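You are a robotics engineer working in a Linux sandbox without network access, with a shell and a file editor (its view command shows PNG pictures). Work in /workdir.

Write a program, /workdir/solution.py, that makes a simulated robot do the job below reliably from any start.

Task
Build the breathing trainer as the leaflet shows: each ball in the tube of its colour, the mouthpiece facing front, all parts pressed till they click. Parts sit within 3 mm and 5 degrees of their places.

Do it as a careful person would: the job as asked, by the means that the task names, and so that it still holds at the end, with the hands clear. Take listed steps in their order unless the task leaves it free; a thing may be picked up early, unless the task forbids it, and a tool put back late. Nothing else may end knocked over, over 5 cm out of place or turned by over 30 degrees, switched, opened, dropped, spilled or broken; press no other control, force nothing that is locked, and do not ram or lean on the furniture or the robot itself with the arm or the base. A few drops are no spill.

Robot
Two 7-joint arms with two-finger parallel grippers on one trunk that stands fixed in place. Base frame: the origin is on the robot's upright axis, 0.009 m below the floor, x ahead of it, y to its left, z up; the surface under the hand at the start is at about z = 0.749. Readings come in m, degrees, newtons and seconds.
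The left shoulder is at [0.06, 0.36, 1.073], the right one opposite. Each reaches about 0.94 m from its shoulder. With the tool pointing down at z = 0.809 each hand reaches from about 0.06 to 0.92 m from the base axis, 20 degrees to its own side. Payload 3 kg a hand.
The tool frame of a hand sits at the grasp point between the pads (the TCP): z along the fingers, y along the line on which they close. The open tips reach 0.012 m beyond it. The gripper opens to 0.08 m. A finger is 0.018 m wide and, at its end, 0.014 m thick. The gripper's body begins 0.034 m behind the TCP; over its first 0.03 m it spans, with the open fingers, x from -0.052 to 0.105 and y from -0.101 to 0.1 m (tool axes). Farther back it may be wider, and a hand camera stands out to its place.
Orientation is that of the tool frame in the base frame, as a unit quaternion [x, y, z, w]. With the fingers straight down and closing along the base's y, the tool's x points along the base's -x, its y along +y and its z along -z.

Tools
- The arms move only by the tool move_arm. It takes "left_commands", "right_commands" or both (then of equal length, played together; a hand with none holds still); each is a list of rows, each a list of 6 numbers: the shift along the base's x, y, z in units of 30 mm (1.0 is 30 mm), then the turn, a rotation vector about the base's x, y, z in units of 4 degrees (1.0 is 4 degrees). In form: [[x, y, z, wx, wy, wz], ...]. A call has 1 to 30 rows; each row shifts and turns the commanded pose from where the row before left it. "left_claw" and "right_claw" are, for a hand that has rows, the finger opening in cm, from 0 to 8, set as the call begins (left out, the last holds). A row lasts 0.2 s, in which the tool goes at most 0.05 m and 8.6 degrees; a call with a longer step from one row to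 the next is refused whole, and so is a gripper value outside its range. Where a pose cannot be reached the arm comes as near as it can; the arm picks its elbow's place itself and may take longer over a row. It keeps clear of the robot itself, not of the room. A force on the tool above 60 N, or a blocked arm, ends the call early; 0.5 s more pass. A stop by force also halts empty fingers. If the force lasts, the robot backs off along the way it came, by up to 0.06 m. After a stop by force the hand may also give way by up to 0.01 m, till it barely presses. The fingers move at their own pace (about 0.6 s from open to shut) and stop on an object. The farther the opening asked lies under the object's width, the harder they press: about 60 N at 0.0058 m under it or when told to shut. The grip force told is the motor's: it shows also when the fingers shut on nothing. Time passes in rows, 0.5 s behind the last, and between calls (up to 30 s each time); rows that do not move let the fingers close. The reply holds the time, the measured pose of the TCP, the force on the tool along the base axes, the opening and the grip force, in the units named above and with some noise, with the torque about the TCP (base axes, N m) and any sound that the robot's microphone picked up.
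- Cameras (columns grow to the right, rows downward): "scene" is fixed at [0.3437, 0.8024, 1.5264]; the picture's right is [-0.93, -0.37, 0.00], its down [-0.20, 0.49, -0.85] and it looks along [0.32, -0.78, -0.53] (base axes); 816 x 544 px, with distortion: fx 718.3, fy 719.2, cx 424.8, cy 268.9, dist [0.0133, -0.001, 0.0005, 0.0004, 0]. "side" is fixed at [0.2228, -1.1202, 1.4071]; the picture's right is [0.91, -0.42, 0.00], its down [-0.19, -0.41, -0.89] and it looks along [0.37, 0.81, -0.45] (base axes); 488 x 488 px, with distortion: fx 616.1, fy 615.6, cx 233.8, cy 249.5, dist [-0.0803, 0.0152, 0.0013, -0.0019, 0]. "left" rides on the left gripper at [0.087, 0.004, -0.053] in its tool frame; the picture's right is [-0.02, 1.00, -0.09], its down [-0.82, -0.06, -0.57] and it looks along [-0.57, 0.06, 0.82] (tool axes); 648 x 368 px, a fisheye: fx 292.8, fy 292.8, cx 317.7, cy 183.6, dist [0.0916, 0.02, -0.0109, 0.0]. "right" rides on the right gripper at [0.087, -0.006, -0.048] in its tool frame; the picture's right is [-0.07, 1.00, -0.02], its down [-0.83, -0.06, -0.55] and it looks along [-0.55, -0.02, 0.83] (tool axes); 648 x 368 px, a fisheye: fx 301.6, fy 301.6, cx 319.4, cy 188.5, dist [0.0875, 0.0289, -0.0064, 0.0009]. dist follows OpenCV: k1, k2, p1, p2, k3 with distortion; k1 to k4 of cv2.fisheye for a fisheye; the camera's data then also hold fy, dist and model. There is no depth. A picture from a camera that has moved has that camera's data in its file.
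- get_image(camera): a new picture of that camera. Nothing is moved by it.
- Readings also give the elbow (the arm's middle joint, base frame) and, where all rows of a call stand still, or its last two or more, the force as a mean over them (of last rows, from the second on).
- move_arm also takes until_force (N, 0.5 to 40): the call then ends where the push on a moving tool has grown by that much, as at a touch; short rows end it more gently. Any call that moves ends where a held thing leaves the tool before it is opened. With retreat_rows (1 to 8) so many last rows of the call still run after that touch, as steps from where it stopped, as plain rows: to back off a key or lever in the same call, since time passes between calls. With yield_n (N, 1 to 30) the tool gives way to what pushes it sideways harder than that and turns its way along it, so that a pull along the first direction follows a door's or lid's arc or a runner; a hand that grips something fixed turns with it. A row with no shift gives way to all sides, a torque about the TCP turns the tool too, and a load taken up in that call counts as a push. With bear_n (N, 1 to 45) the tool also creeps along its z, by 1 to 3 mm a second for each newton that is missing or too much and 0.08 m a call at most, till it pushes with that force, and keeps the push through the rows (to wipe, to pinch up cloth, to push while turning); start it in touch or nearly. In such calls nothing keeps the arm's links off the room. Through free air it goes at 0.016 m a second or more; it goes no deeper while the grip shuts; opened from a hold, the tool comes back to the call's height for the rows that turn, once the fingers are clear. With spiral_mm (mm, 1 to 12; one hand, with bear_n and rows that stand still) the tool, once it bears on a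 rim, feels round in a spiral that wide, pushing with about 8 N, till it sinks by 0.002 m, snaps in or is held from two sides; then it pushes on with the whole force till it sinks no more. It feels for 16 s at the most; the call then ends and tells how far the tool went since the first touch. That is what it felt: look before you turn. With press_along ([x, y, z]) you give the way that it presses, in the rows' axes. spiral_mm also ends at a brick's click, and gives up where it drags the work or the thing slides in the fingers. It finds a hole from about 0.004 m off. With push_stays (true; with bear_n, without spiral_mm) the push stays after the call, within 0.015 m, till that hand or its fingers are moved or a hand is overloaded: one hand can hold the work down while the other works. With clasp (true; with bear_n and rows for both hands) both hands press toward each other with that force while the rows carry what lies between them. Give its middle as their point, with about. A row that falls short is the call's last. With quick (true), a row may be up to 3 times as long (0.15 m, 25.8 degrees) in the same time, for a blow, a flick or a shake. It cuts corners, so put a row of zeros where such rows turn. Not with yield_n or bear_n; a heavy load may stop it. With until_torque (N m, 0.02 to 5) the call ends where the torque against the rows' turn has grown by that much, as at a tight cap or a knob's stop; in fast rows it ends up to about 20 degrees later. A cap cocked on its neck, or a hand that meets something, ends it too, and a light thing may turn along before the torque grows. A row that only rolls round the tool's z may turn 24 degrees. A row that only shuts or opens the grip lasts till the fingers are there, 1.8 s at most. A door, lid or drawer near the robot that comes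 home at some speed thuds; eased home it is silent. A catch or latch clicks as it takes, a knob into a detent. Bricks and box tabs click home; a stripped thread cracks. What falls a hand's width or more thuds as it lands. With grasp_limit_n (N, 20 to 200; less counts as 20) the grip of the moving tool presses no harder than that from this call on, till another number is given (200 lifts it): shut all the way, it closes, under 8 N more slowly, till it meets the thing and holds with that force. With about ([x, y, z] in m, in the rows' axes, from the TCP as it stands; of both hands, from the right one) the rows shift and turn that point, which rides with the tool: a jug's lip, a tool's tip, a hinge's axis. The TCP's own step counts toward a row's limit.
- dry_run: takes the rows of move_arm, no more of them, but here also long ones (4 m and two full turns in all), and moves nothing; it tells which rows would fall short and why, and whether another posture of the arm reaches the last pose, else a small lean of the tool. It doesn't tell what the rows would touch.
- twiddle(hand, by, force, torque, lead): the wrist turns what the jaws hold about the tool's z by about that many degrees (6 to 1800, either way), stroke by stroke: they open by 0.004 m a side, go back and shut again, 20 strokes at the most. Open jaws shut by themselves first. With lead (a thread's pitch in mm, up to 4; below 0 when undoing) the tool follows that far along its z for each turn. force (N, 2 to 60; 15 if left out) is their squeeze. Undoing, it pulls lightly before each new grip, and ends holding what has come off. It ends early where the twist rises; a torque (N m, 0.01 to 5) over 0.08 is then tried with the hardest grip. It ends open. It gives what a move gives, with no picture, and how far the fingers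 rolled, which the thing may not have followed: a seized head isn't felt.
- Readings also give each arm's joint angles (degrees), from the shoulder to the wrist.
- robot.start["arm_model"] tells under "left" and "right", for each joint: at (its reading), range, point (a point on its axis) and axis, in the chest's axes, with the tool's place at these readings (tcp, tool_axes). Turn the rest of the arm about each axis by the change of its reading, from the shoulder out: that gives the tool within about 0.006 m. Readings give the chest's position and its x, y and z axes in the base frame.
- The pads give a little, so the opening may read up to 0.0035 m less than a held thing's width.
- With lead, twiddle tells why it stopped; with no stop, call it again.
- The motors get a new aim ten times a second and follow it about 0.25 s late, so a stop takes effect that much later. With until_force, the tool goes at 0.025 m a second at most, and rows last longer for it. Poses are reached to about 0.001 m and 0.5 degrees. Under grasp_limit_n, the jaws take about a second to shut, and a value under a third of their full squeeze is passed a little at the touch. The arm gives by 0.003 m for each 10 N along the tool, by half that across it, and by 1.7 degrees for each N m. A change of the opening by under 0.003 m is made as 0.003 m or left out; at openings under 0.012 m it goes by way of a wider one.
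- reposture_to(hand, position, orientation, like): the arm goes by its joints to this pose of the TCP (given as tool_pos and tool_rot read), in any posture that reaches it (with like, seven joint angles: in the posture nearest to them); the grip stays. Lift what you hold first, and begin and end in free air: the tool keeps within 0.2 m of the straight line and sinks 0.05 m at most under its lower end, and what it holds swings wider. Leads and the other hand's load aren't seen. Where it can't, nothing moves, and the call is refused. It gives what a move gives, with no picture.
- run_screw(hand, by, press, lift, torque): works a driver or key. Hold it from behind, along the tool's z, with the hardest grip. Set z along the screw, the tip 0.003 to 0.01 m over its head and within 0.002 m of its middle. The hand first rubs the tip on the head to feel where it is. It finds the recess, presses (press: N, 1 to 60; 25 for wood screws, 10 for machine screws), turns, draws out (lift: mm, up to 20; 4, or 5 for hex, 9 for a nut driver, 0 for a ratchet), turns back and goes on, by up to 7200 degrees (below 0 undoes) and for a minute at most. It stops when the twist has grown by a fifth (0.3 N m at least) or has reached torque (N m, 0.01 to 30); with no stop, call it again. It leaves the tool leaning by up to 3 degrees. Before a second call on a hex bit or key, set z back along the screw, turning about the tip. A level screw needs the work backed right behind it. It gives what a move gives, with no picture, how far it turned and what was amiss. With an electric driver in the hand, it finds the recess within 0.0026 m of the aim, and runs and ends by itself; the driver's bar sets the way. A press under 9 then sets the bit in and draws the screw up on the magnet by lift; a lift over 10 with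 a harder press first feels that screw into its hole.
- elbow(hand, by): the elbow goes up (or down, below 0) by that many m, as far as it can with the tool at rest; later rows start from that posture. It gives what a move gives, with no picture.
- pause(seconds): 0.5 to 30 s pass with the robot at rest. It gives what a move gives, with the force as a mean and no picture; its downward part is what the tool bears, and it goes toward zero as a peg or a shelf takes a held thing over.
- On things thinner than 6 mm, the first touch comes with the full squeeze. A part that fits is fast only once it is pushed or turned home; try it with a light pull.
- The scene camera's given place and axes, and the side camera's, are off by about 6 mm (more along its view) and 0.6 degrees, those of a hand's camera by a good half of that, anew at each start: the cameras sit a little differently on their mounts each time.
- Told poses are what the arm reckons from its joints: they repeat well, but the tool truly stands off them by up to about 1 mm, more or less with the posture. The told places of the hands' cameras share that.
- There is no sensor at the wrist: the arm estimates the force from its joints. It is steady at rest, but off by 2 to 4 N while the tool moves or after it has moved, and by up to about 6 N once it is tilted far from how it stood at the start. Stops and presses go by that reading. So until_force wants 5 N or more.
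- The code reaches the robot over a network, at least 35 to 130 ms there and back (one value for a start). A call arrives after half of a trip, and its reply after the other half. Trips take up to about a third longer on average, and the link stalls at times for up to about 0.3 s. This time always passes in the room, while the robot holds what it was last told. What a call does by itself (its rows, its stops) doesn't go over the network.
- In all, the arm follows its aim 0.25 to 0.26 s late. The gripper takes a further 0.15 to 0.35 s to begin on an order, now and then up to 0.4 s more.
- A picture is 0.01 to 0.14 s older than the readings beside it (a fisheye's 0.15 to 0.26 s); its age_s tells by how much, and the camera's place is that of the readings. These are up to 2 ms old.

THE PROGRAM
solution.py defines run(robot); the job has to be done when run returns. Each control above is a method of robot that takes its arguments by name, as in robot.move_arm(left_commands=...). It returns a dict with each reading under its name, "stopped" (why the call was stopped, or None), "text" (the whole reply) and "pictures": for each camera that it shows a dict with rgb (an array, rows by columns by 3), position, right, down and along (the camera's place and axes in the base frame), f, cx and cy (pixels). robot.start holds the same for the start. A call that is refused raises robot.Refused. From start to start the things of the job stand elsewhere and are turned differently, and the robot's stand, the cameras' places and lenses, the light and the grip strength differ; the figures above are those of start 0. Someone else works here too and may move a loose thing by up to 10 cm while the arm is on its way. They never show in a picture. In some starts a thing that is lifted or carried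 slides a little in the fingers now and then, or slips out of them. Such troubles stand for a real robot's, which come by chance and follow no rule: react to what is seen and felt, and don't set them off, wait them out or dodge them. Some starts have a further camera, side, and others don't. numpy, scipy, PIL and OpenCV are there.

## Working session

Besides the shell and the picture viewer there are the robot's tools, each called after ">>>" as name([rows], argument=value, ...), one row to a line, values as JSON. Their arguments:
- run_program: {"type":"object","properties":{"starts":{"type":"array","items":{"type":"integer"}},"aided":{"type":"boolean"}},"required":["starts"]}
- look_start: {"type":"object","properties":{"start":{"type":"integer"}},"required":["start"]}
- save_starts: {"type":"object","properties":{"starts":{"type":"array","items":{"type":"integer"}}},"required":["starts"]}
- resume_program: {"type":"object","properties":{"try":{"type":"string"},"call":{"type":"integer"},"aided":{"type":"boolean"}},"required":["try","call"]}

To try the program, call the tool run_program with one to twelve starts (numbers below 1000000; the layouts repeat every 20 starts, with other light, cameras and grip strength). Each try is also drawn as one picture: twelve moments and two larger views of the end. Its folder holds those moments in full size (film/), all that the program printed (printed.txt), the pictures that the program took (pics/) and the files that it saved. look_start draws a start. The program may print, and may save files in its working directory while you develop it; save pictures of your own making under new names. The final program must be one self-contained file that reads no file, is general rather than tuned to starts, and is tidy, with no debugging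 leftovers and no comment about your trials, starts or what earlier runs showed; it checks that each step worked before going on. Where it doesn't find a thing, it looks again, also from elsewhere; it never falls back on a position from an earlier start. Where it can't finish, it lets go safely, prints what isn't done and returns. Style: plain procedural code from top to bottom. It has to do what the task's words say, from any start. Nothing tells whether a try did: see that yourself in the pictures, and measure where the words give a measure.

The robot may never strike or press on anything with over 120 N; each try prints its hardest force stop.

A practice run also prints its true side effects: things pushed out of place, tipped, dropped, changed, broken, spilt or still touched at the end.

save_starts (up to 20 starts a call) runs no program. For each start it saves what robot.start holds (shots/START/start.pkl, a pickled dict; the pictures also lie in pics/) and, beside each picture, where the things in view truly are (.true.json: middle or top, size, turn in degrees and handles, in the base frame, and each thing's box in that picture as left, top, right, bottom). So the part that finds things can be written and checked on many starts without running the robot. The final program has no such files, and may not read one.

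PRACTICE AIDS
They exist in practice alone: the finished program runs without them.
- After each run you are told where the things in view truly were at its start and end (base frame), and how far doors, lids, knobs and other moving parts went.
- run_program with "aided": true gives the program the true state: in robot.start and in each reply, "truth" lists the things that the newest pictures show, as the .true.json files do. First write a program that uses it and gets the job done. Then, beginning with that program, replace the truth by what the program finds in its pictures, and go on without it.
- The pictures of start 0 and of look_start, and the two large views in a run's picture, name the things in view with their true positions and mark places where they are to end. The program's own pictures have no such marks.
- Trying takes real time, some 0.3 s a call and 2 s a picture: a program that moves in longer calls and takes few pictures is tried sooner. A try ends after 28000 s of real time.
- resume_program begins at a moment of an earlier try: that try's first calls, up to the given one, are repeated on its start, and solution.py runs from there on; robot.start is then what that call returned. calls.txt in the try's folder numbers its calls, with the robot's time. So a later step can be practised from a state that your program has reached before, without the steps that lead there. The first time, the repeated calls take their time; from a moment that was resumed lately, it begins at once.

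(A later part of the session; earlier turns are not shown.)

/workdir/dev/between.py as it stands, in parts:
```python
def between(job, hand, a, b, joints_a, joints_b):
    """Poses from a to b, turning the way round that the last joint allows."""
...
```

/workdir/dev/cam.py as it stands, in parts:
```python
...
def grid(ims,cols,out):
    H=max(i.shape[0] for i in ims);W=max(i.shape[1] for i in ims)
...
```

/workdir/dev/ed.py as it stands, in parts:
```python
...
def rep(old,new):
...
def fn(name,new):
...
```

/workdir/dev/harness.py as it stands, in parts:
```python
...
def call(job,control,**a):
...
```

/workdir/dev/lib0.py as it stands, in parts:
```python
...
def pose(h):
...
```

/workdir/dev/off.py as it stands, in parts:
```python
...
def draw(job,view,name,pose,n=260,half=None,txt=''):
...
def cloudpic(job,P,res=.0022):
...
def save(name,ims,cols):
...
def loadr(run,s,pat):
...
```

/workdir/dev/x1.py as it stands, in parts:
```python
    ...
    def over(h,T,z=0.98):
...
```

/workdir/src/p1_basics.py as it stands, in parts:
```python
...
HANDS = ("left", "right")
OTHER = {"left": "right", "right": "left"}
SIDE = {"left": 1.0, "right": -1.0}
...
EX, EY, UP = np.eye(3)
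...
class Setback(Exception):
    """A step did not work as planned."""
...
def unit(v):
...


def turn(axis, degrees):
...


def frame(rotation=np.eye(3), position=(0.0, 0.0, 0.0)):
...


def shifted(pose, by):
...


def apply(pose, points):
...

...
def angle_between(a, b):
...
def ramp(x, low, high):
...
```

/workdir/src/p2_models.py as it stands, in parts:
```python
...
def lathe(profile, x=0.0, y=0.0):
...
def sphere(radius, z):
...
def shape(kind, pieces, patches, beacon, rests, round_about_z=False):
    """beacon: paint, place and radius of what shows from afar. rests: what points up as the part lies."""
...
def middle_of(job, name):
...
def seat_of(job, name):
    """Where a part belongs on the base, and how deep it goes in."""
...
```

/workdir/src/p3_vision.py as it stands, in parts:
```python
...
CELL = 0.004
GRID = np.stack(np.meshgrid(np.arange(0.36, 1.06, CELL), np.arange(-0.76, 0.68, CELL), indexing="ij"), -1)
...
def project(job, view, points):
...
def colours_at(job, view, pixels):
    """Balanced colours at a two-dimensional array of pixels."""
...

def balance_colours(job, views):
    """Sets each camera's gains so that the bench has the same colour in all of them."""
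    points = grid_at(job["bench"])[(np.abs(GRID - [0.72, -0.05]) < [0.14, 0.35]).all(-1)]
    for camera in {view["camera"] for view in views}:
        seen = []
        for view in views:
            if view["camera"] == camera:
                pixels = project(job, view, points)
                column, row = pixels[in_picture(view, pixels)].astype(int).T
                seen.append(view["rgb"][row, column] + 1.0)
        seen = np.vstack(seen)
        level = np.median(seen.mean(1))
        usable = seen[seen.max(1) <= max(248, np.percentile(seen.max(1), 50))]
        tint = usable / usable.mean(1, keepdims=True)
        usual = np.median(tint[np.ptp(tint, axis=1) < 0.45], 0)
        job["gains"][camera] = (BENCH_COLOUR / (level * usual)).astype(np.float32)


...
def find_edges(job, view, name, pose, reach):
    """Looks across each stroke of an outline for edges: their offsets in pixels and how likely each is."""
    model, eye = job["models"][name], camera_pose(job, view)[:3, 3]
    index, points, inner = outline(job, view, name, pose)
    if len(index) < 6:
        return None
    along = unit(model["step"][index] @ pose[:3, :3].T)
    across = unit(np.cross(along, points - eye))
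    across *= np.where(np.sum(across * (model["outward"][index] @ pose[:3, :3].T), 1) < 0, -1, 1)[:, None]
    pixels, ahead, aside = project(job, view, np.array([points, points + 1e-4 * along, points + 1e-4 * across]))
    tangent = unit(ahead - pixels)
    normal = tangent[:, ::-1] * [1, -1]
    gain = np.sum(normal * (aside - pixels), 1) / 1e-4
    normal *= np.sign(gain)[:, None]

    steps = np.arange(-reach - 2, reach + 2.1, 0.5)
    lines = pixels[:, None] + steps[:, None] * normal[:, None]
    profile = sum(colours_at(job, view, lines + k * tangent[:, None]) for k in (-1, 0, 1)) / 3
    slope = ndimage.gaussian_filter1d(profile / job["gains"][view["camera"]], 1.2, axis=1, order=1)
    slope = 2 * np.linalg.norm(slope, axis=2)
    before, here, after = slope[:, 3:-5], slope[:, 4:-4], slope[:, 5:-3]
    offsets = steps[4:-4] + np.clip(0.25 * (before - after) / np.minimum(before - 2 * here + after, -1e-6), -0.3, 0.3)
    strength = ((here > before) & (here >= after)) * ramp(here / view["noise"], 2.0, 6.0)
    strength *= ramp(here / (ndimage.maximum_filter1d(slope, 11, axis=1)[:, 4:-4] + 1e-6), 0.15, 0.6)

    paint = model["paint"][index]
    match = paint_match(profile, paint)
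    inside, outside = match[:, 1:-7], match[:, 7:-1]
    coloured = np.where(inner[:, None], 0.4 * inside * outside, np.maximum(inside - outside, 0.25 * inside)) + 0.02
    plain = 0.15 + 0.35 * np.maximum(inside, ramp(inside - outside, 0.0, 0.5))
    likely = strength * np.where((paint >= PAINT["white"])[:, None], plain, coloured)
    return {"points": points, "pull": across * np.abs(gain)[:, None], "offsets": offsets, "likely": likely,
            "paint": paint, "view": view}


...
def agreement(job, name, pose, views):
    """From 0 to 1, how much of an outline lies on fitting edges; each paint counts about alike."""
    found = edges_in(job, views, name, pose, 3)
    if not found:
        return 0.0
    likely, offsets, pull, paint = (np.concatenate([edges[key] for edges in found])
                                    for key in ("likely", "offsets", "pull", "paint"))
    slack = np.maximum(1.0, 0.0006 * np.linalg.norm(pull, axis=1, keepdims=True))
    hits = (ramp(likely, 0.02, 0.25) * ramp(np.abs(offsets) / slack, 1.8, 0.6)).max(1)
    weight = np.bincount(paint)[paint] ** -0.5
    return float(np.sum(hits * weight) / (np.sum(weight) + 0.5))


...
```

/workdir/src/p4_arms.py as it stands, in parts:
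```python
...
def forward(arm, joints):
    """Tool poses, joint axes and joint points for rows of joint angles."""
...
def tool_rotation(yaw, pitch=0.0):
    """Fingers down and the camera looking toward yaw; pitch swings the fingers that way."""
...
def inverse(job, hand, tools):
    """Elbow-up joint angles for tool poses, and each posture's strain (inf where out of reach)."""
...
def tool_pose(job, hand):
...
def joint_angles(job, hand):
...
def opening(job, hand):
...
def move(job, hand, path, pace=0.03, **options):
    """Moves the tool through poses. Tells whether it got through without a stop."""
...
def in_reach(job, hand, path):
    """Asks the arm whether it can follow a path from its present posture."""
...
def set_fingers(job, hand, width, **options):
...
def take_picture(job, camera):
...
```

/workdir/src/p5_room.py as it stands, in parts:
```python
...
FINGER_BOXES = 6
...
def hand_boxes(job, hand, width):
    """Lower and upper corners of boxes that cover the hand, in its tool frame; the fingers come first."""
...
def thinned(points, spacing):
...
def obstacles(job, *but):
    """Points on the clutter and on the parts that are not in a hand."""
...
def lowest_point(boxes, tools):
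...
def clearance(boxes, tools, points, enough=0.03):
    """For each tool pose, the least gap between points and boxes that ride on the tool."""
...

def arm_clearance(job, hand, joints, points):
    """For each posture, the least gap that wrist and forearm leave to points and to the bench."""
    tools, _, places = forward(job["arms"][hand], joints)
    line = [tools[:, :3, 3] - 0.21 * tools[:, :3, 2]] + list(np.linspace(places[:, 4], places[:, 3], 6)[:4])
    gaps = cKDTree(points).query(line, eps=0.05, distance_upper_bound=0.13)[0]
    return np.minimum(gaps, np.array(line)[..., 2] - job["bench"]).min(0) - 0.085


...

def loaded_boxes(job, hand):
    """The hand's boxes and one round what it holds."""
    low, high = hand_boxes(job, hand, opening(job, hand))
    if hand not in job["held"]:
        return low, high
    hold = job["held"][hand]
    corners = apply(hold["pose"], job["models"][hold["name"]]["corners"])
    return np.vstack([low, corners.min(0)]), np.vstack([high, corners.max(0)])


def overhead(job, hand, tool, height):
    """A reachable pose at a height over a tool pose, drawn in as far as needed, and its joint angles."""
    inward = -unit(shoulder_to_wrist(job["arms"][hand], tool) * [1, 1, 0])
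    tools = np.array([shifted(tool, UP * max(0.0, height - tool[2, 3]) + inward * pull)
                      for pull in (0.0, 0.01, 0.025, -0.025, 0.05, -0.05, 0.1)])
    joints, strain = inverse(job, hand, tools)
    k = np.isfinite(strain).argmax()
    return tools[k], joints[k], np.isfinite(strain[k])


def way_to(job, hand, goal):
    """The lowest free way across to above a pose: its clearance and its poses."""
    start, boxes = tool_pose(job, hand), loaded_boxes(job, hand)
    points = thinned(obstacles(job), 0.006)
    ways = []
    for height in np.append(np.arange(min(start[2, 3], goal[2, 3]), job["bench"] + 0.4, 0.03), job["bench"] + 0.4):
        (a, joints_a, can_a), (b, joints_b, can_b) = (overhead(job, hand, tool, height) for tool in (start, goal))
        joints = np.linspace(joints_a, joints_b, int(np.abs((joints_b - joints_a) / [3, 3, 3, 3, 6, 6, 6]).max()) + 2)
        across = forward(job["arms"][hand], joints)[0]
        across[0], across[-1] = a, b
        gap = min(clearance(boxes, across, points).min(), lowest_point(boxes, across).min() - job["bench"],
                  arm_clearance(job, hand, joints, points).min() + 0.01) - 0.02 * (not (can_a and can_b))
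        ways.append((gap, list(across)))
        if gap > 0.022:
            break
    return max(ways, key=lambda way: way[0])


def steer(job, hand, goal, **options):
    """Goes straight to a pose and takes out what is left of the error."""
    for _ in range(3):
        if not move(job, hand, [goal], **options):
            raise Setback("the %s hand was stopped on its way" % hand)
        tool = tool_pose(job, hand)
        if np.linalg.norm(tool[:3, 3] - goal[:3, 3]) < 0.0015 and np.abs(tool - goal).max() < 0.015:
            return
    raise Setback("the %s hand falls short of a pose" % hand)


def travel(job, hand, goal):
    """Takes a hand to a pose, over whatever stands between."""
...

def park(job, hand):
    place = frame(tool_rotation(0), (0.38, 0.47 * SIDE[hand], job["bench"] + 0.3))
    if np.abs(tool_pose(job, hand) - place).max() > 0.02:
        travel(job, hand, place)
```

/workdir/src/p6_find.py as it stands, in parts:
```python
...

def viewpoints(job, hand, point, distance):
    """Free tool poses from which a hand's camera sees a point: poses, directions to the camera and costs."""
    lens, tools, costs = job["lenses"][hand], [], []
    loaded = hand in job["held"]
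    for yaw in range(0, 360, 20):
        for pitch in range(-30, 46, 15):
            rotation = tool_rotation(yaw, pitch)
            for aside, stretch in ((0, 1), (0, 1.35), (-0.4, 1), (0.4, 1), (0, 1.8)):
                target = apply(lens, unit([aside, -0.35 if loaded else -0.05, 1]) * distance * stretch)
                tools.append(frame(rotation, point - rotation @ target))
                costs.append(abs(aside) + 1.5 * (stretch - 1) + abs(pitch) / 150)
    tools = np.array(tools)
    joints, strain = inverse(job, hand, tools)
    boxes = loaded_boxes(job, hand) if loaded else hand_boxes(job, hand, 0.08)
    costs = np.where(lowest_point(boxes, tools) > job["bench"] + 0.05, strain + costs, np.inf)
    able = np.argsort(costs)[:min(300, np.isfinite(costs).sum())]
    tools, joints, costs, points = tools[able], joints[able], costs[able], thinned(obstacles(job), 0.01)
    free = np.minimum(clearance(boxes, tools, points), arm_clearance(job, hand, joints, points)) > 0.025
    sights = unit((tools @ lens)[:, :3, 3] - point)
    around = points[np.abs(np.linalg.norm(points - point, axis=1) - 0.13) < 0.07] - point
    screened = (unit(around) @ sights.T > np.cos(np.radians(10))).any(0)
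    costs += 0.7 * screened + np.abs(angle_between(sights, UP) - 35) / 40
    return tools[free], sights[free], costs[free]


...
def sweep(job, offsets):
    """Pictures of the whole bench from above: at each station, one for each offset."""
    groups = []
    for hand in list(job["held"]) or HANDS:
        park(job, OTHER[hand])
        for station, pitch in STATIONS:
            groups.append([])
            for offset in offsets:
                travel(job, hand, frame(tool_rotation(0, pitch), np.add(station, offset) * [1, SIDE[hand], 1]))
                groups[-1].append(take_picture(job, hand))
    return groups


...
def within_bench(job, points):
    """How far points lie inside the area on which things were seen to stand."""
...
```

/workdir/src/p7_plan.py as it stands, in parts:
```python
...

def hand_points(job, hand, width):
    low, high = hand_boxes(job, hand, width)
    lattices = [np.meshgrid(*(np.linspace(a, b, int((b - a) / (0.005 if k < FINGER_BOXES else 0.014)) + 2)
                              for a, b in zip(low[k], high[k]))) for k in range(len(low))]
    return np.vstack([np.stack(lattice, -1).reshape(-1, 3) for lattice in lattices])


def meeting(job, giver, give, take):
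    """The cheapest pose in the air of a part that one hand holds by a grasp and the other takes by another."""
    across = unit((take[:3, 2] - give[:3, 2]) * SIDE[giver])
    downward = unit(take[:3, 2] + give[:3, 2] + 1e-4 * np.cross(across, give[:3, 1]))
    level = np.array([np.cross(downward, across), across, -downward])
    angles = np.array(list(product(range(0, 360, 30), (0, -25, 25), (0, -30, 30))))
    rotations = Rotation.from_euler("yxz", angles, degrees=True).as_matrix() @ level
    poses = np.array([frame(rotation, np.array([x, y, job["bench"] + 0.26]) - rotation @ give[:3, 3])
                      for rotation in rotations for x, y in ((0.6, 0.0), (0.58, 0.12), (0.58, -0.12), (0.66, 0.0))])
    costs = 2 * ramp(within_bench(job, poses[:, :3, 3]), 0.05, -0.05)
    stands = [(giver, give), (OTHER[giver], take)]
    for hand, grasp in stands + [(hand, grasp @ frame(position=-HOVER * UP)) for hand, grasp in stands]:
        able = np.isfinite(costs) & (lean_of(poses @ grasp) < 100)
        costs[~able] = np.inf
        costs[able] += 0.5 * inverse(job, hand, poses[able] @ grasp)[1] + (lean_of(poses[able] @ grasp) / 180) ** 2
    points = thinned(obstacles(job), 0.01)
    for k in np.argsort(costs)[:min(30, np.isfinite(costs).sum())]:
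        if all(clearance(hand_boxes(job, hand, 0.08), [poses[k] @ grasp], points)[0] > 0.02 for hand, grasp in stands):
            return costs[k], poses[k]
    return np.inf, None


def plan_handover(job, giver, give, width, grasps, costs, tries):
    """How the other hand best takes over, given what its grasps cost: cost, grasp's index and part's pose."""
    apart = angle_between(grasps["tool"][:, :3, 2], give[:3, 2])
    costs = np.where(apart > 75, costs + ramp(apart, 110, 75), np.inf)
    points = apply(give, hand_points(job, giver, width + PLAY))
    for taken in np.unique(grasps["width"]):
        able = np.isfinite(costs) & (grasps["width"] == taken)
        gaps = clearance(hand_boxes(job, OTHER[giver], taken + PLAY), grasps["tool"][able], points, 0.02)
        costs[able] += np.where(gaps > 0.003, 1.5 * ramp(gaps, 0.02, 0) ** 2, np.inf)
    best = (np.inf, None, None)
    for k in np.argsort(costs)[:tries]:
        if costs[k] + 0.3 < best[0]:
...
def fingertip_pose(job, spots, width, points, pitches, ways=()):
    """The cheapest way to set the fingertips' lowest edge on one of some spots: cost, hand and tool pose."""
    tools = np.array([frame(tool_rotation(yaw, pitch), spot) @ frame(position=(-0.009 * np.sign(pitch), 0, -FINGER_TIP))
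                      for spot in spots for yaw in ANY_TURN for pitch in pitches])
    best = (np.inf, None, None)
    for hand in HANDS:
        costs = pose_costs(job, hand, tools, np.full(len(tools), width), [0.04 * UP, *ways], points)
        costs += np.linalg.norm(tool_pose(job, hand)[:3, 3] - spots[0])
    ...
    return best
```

```bash
cd /workdir && cp -r src /tmp/src_014 && cat > /tmp/e.py <<'E'
exec(open('/workdir/dev/ed.py').read())
# ---- vision: steps of at least 0.6 mm
rep('''their offsets in pixels and how likely each is."""''','''their offsets (in pixels, or 0.6 mm if that is more)
    and how likely each is."""''')
rep('''    normal *= np.sign(gain)[:, None]
''','''    stride = np.maximum(1.0, 0.0006 * np.abs(gain))[:, None]
    normal, tangent = normal * np.sign(gain)[:, None] * stride, tangent * stride
''')
rep('''"pull": across * np.abs(gain)[:, None], "offsets": offsets, "likely": likely,
            "paint": paint, "view": view}''','''"pull": across * np.abs(gain)[:, None] / stride, "offsets": offsets,
            "likely": likely, "paint": paint, "view": view}''')
rep('''    likely, offsets, pull, paint = (np.concatenate([edges[key] for edges in found])
                                    for key in ("likely", "offsets", "pull", "paint"))
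    slack = np.maximum(1.0, 0.0006 * np.linalg.norm(pull, axis=1, keepdims=True))
    hits = (ramp(likely, 0.02, 0.25) * ramp(np.abs(offsets) / slack, 1.8, 0.6)).max(1)''','''    likely, offsets, paint = (np.concatenate([edges[key] for edges in found]) for key in ("likely", "offsets", "paint"))
    hits = (ramp(likely, 0.02, 0.25) * ramp(np.abs(offsets), 1.8, 0.6)).max(1)''')
rep('''def balance_colours(''','''def cell_of(points):
    index = np.round((points[..., :2] - GRID[0, 0]) / CELL).astype(int)
    return tuple(np.moveaxis(np.clip(index, 0, np.array(GRID.shape[:2]) - 1), -1, 0))


def balance_colours(''')
# ---- ways
fn('hand_points','')
fn('loaded_boxes','''
def hand_points(job, hand, width):
    low, high = hand_boxes(job, hand, width)
    lattices = [np.meshgrid(*(np.linspace(a, b, int((b - a) / (0.005 if k < FINGER_BOXES else 0.014)) + 2)
                              for a, b in zip(low[k], high[k]))) for k in range(len(low))]
    return np.vstack([np.stack(lattice, -1).reshape(-1, 3) for lattice in lattices])


def arm_points(job, hand):
    """Points on a hand, its wrist and its forearm as they stand."""
    balls = forearm_line(job, hand, joint_angles(job, hand)[None]) + thinned(sphere(0.075, 0), 0.03)
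    return np.vstack([apply(tool_pose(job, hand), hand_points(job, hand, opening(job, hand))), balls.reshape(-1, 3)])


def free_heights(job, hand, tools, floor):
    """For tool poses, the height from which hand and load pass over what is under them, and over a floor."""
    points, heights = obstacles(job), np.full(GRID.shape[:2], floor)
    np.maximum.at(heights, cell_of(points), points[:, 2])
    heights = cv2.dilate(heights, cv2.getStructuringElement(cv2.MORPH_ELLIPSE, (11, 11)))
    body = [thinned(hand_points(job, hand, opening(job, hand)), 0.01), thinned(sphere(0.075, -0.21), 0.02)]
    if hand in job["held"]:
        hold = job["held"][hand]
        body.append(thinned(apply(hold["pose"], job["models"][hold["name"]]["skin"]), 0.007))
    body = np.vstack(body)
    placed = (apply(tool, body) for tool in tools)
    return tools[:, 2, 3] + 0.02 + np.array([np.max(heights[cell_of(points)] - points[:, 2]) for points in placed])


def cheapest_cells(costs, first, last):
    """The cheapest chain of neighbouring cells between two cells of a grid, and its cost."""
    total = np.full(costs.shape, np.inf)
    total[last] = 0.0
    steps = np.hypot(*np.mgrid[-1:2, -1:2])
    for _ in range(2 * sum(costs.shape)):
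        total = np.minimum(total, costs + ndimage.grey_erosion(total, structure=-steps, mode="constant", cval=np.inf))
    chain, padded = [first], np.pad(total, 1, constant_values=np.inf)
    while chain[-1] != last:
        row, column = chain[-1]
        down, right = divmod((padded[row:row + 3, column:column + 3] + steps + 9e9 * (steps == 0)).argmin(), 3)
        chain.append((row + down - 1, column + right - 1))
    return tuple(np.array(chain).T)
''')
rep('''"""The cheapest chain of neighbouring cells between two cells of a grid, and its cost."""''','''"""The cheapest chain of neighbouring cells between two cells of a grid."""''')
fn('arm_clearance','''
def forearm_line(job, hand, joints):
    tools, _, places = forward(job["arms"][hand], joints)
    return np.array([tools[:, :3, 3] - 0.21 * tools[:, :3, 2]] + list(np.linspace(places[:, 4], places[:, 3], 6)[:4]))


def arm_clearance(job, hand, joints, points):
    """For each posture, the least gap that wrist and forearm leave to points and to the bench."""
    line = forearm_line(job, hand, joints)
    gaps = cKDTree(points).query(line, eps=0.05, distance_upper_bound=0.13)[0]
    return np.minimum(gaps, line[..., 2] - job["bench"]).min(0) - 0.085
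''')
fn('way_to','''
def way_to(job, hand, goal):
    """Poses that lead to above a goal, clear of the other arm. A load goes low, and round things rather than over."""
    start, loaded = tool_pose(job, hand), hand in job["held"]
    ends = inverse(job, hand, [start, goal])[0]
    line = np.linspace(*ends, int(np.abs((ends[1] - ends[0]) / [1.7, 2.5, 2.5, 2.5, 6, 6, 7]).max()) + 2)
    line = forward(job["arms"][hand], line)[0]
    line[0], line[-1] = start, goal
    aside = np.cross(UP, goal[:3, 3] - start[:3, 3])
    floor = job["bench"] + 0.12 * (not loaded and np.linalg.norm(aside) > 0.1)
    other = thinned(arm_points(job, OTHER[hand]), 0.02)
    for spread in (0, 9):
        offsets = 0.02 * np.arange(-spread, spread + 1)
        tools = np.vstack([shifted(line, offset * unit(aside)) for offset in offsets])
        needed = free_heights(job, hand, tools, floor)
        near_ends = [end[2, 3] - (3 if loaded else 1) * np.linalg.norm((tools - end)[:, :2, 3], axis=1) for end in (start, goal)]
        tools[:, 2, 3] = np.max([needed] + near_ends, 0, initial=0 if loaded else min(start[2, 3], goal[2, 3]))
        joints, strain = inverse(job, hand, tools)
        gaps = np.minimum(clearance(hand_boxes(job, hand, opening(job, hand)), tools, other),
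                          arm_clearance(job, hand, joints, other))
        costs = np.minimum(strain, 50) + 50 * ramp(gaps, 0.02, -0.01) + 40 * (needed - needed.min())
        if loaded:
            costs += 10 * ramp(within_bench(job, tools[:, :3, 3]), 0.04, -0.02)
        chain = cheapest_cells(costs.reshape(len(offsets), -1), (spread, 0), (spread, len(line) - 1))
        way = tools.reshape(len(offsets), -1, 4, 4)[chain]
        if costs.max() < (1.5 if loaded else 12):
            break
    way[:, 2, 3] = ndimage.grey_closing(ndimage.maximum_filter1d(way[:, 2, 3], 3), 5)
    return list(way)
''')
fn('travel','''
def reposture(job, hand, tool, joints):
    call(job, "reposture_to", hand=hand, position=tool[:3, 3].tolist(), like=joints.tolist(),
         orientation=Rotation.from_matrix(tool[:3, :3]).as_quat().tolist())


def travel(job, hand, goal):
    """Takes a hand to a pose, past whatever stands between."""
    way = way_to(job, hand, goal)
    if not in_reach(job, hand, way + [goal]):
        move(job, hand, [overhead(job, hand, way[0], job["bench"] + 0.34)[0]])
        reposture(job, hand, *overhead(job, hand, goal, job["bench"] + 0.34))
        way = way[-1:]
    way.append(shifted(goal, min(0.02, way[-1][2, 3] - goal[2, 3]) * UP))
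    if not move(job, hand, way, 0.022 if hand in job["held"] else 0.04):
        raise Setback("the %s hand was stopped on its way" % hand)
    steer(job, hand, goal, until_force=12)
''')
rep("return tools[k], joints[k], np.isfinite(strain[k])","return tools[k], joints[k]")
fn('park','''
def park(job, hand):
    """Takes a hand out of the way, and its arm back to the usual posture."""
    place = frame(tool_rotation(25 * SIDE[hand]), (0.56, 0.6 * SIDE[hand], job["bench"] + 0.33))
    if np.abs(tool_pose(job, hand) - place).max() > 0.02:
        travel(job, hand, place)
        joints = inverse(job, hand, place)[0][0]
        if np.abs(joint_angles(job, hand) - joints).max() > 35:
            reposture(job, hand, place, joints)
            steer(job, hand, place)
''')
# ---- looking
fn('viewpoints','''
def viewpoints(job, hand, point, distance):
    """Free tool poses from which a hand's camera sees a point: poses, directions to the camera and costs."""
    lens, tools, costs = job["lenses"][hand], [], []
    for yaw in range(0, 360, 20):
        for pitch in range(-30, 46, 15):
            rotation = tool_rotation(yaw, pitch)
            for aside, stretch in ((0, 1), (0, 1.35), (-0.4, 1), (0.4, 1), (0, 1.8)):
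                target = apply(lens, unit([aside, -0.05, 1]) * distance * stretch)
                tools.append(frame(rotation, point - rotation @ target))
                costs.append(abs(aside) + 1.5 * (stretch - 1) + abs(pitch) / 150)
    tools, boxes = np.array(tools), hand_boxes(job, hand, 0.08)
    joints, strain = inverse(job, hand, tools)
    costs = np.where(lowest_point(boxes, tools) > job["bench"] + 0.05, strain + costs, np.inf)
    tools, joints, costs = (values[np.isfinite(costs)] for values in (tools, joints, costs))
    sights, free = unit((tools @ lens)[:, :3, 3] - point), np.ones(len(tools), bool)
    for weight, points in [(0.7, obstacles(job))] + [(3.0, arm_points(job, holder)) for holder in job["held"]]:
        points = thinned(points, 0.01)
        free &= np.minimum(clearance(boxes, tools, points), arm_clearance(job, hand, joints, points)) > 0.025
        around = points[np.abs(np.linalg.norm(points - point, axis=1) - 0.14) < 0.08] - point
        costs += weight * (unit(around) @ sights.T > np.cos(np.radians(10))).any(0)
    costs += np.abs(angle_between(sights, UP) - 35) / 40
    return tools[free], sights[free], costs[free]
''')
fn('look','''
def look(job, point, count, distance=0.2, hands=HANDS, side=(0.0, 0.0, 0.0), across=(0.0, 0.0, 0.0)):
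    """Pictures of a point from unlike directions, by the empty hand that gets the best ones.

    Those from one side, and those across a direction, count as better."""
    tours = []
    for hand in [hand for hand in hands if hand not in job["held"]]:
        tools, sights, costs = viewpoints(job, hand, point, distance)
        costs, chosen = costs - sights @ side + (sights @ across) ** 2, []
        total = 2 * np.linalg.norm(tool_pose(job, hand)[:3, 3] - point)
        for _ in range(count if len(tools) else 0):
            chosen.append(costs.argmin())
            total += costs.min()
            costs = costs + 1.5 * ramp(angle_between(sights, sights[chosen[-1]]), 55, 0)
        if chosen:
            rolls = inverse(job, hand, tools[chosen])[0][:, 6]
            order = np.argsort(rolls * np.sign(rolls.mean() - joint_angles(job, hand)[6]))
            tours.append((total, hand, tools[chosen][order]))
    if not tours:
        return []
    _, hand, tools = min(tours, key=lambda tour: tour[0])
    if not job["held"]:
        park(job, OTHER[hand])
    views = []
    for tool in tools:
        travel(job, hand, tool)
        if opening(job, hand) < 0.07:
            set_fingers(job, hand, 0.08)
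        views.append(take_picture(job, hand))
    return views
''')
rep('for hand in list(job["held"]) or HANDS:','for hand in HANDS:')
E
python3 /tmp/e.py; python3 dev/lint.py
cat > /tmp/a.py <<'E'
exec(open('/workdir/dev/off.py').read())
ims=[]
for s,k in ((1,565),(5,610),(9,633),(0,536),(3,534),(7,688)):
    job,TR,(n,v)=loadr(14,s,f'{k:04d}_seated')
    for w in v:
        crown = apply(seat_of(job, n)[0], lathe([(2, 10), (5, 9)]) * job["scale"] / 1000)
        c=np.median(cv2.cvtColor(colours_at(job, w, project(job, w, crown[None])).astype(np.float32),cv2.COLOR_RGB2HSV)[0],0)
        ims.append(draw(job,w,n,job['poses'][n],200,.03,txt=f"{s} {c.round(2)}"))
save('a.png',ims,6)
job,TR,ex=loadr(14,7,'*_exc'); n='top'; pose=job['poses'][n]; print(pose[:3,3])
skin, points = apply(pose, job['models'][n]["skin"]), obstacles(job, n); others=cKDTree(points[:,:2]); middle=middle_of(job,n)
for h in HANDS:
  sh=job['arms'][h]['point'][0]
  for veer in (0,-25,25,-50,50):
    way=.08*turn(UP,veer)@unit((sh-middle)*[1,1,0]); spot = np.append((middle + 0.016 * unit(way))[:2], skin[:, 2].max())
    print(h,veer,[round(others.query((skin + share * way)[:, :2])[0].min(),3) for share in (0,0.35, 0.7, 1.0)],fingertip_pose(job, [spot], 0.02, points, range(-45, 46, 15), [way])[:2])
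Image.fromarray(cloudpic(job,job['clutter'])).save('/workdir/v/b.png')
E
python3 /tmp/a.py
```

```text
unused: []
long lines [987]
[0.867 0.001 0.74 ]
left 0 [0.01, 0.032, 0.027, 0.034] (inf, None)
left -25 [0.01, 0.021, 0.004, 0.005] (inf, None)
left 25 [0.01, 0.038, 0.05, 0.046] (inf, None)
left -50 [0.01, 0.015, 0.0, 0.0] (inf, None)
left 50 [0.01, 0.035, 0.059, 0.056] (inf, None)
right 0 [0.01, 0.035, 0.06, 0.055] (inf, None)
right -25 [0.01, 0.038, 0.049, 0.046] (inf, None)
right 25 [0.01, 0.028, 0.045, 0.059] (2.06886560946892, 'right')
right -50 [0.01, 0.031, 0.025, 0.032] (inf, None)
right 50 [0.01, 0.017, 0.023, 0.025] (3.11464666300707, 'right')
```

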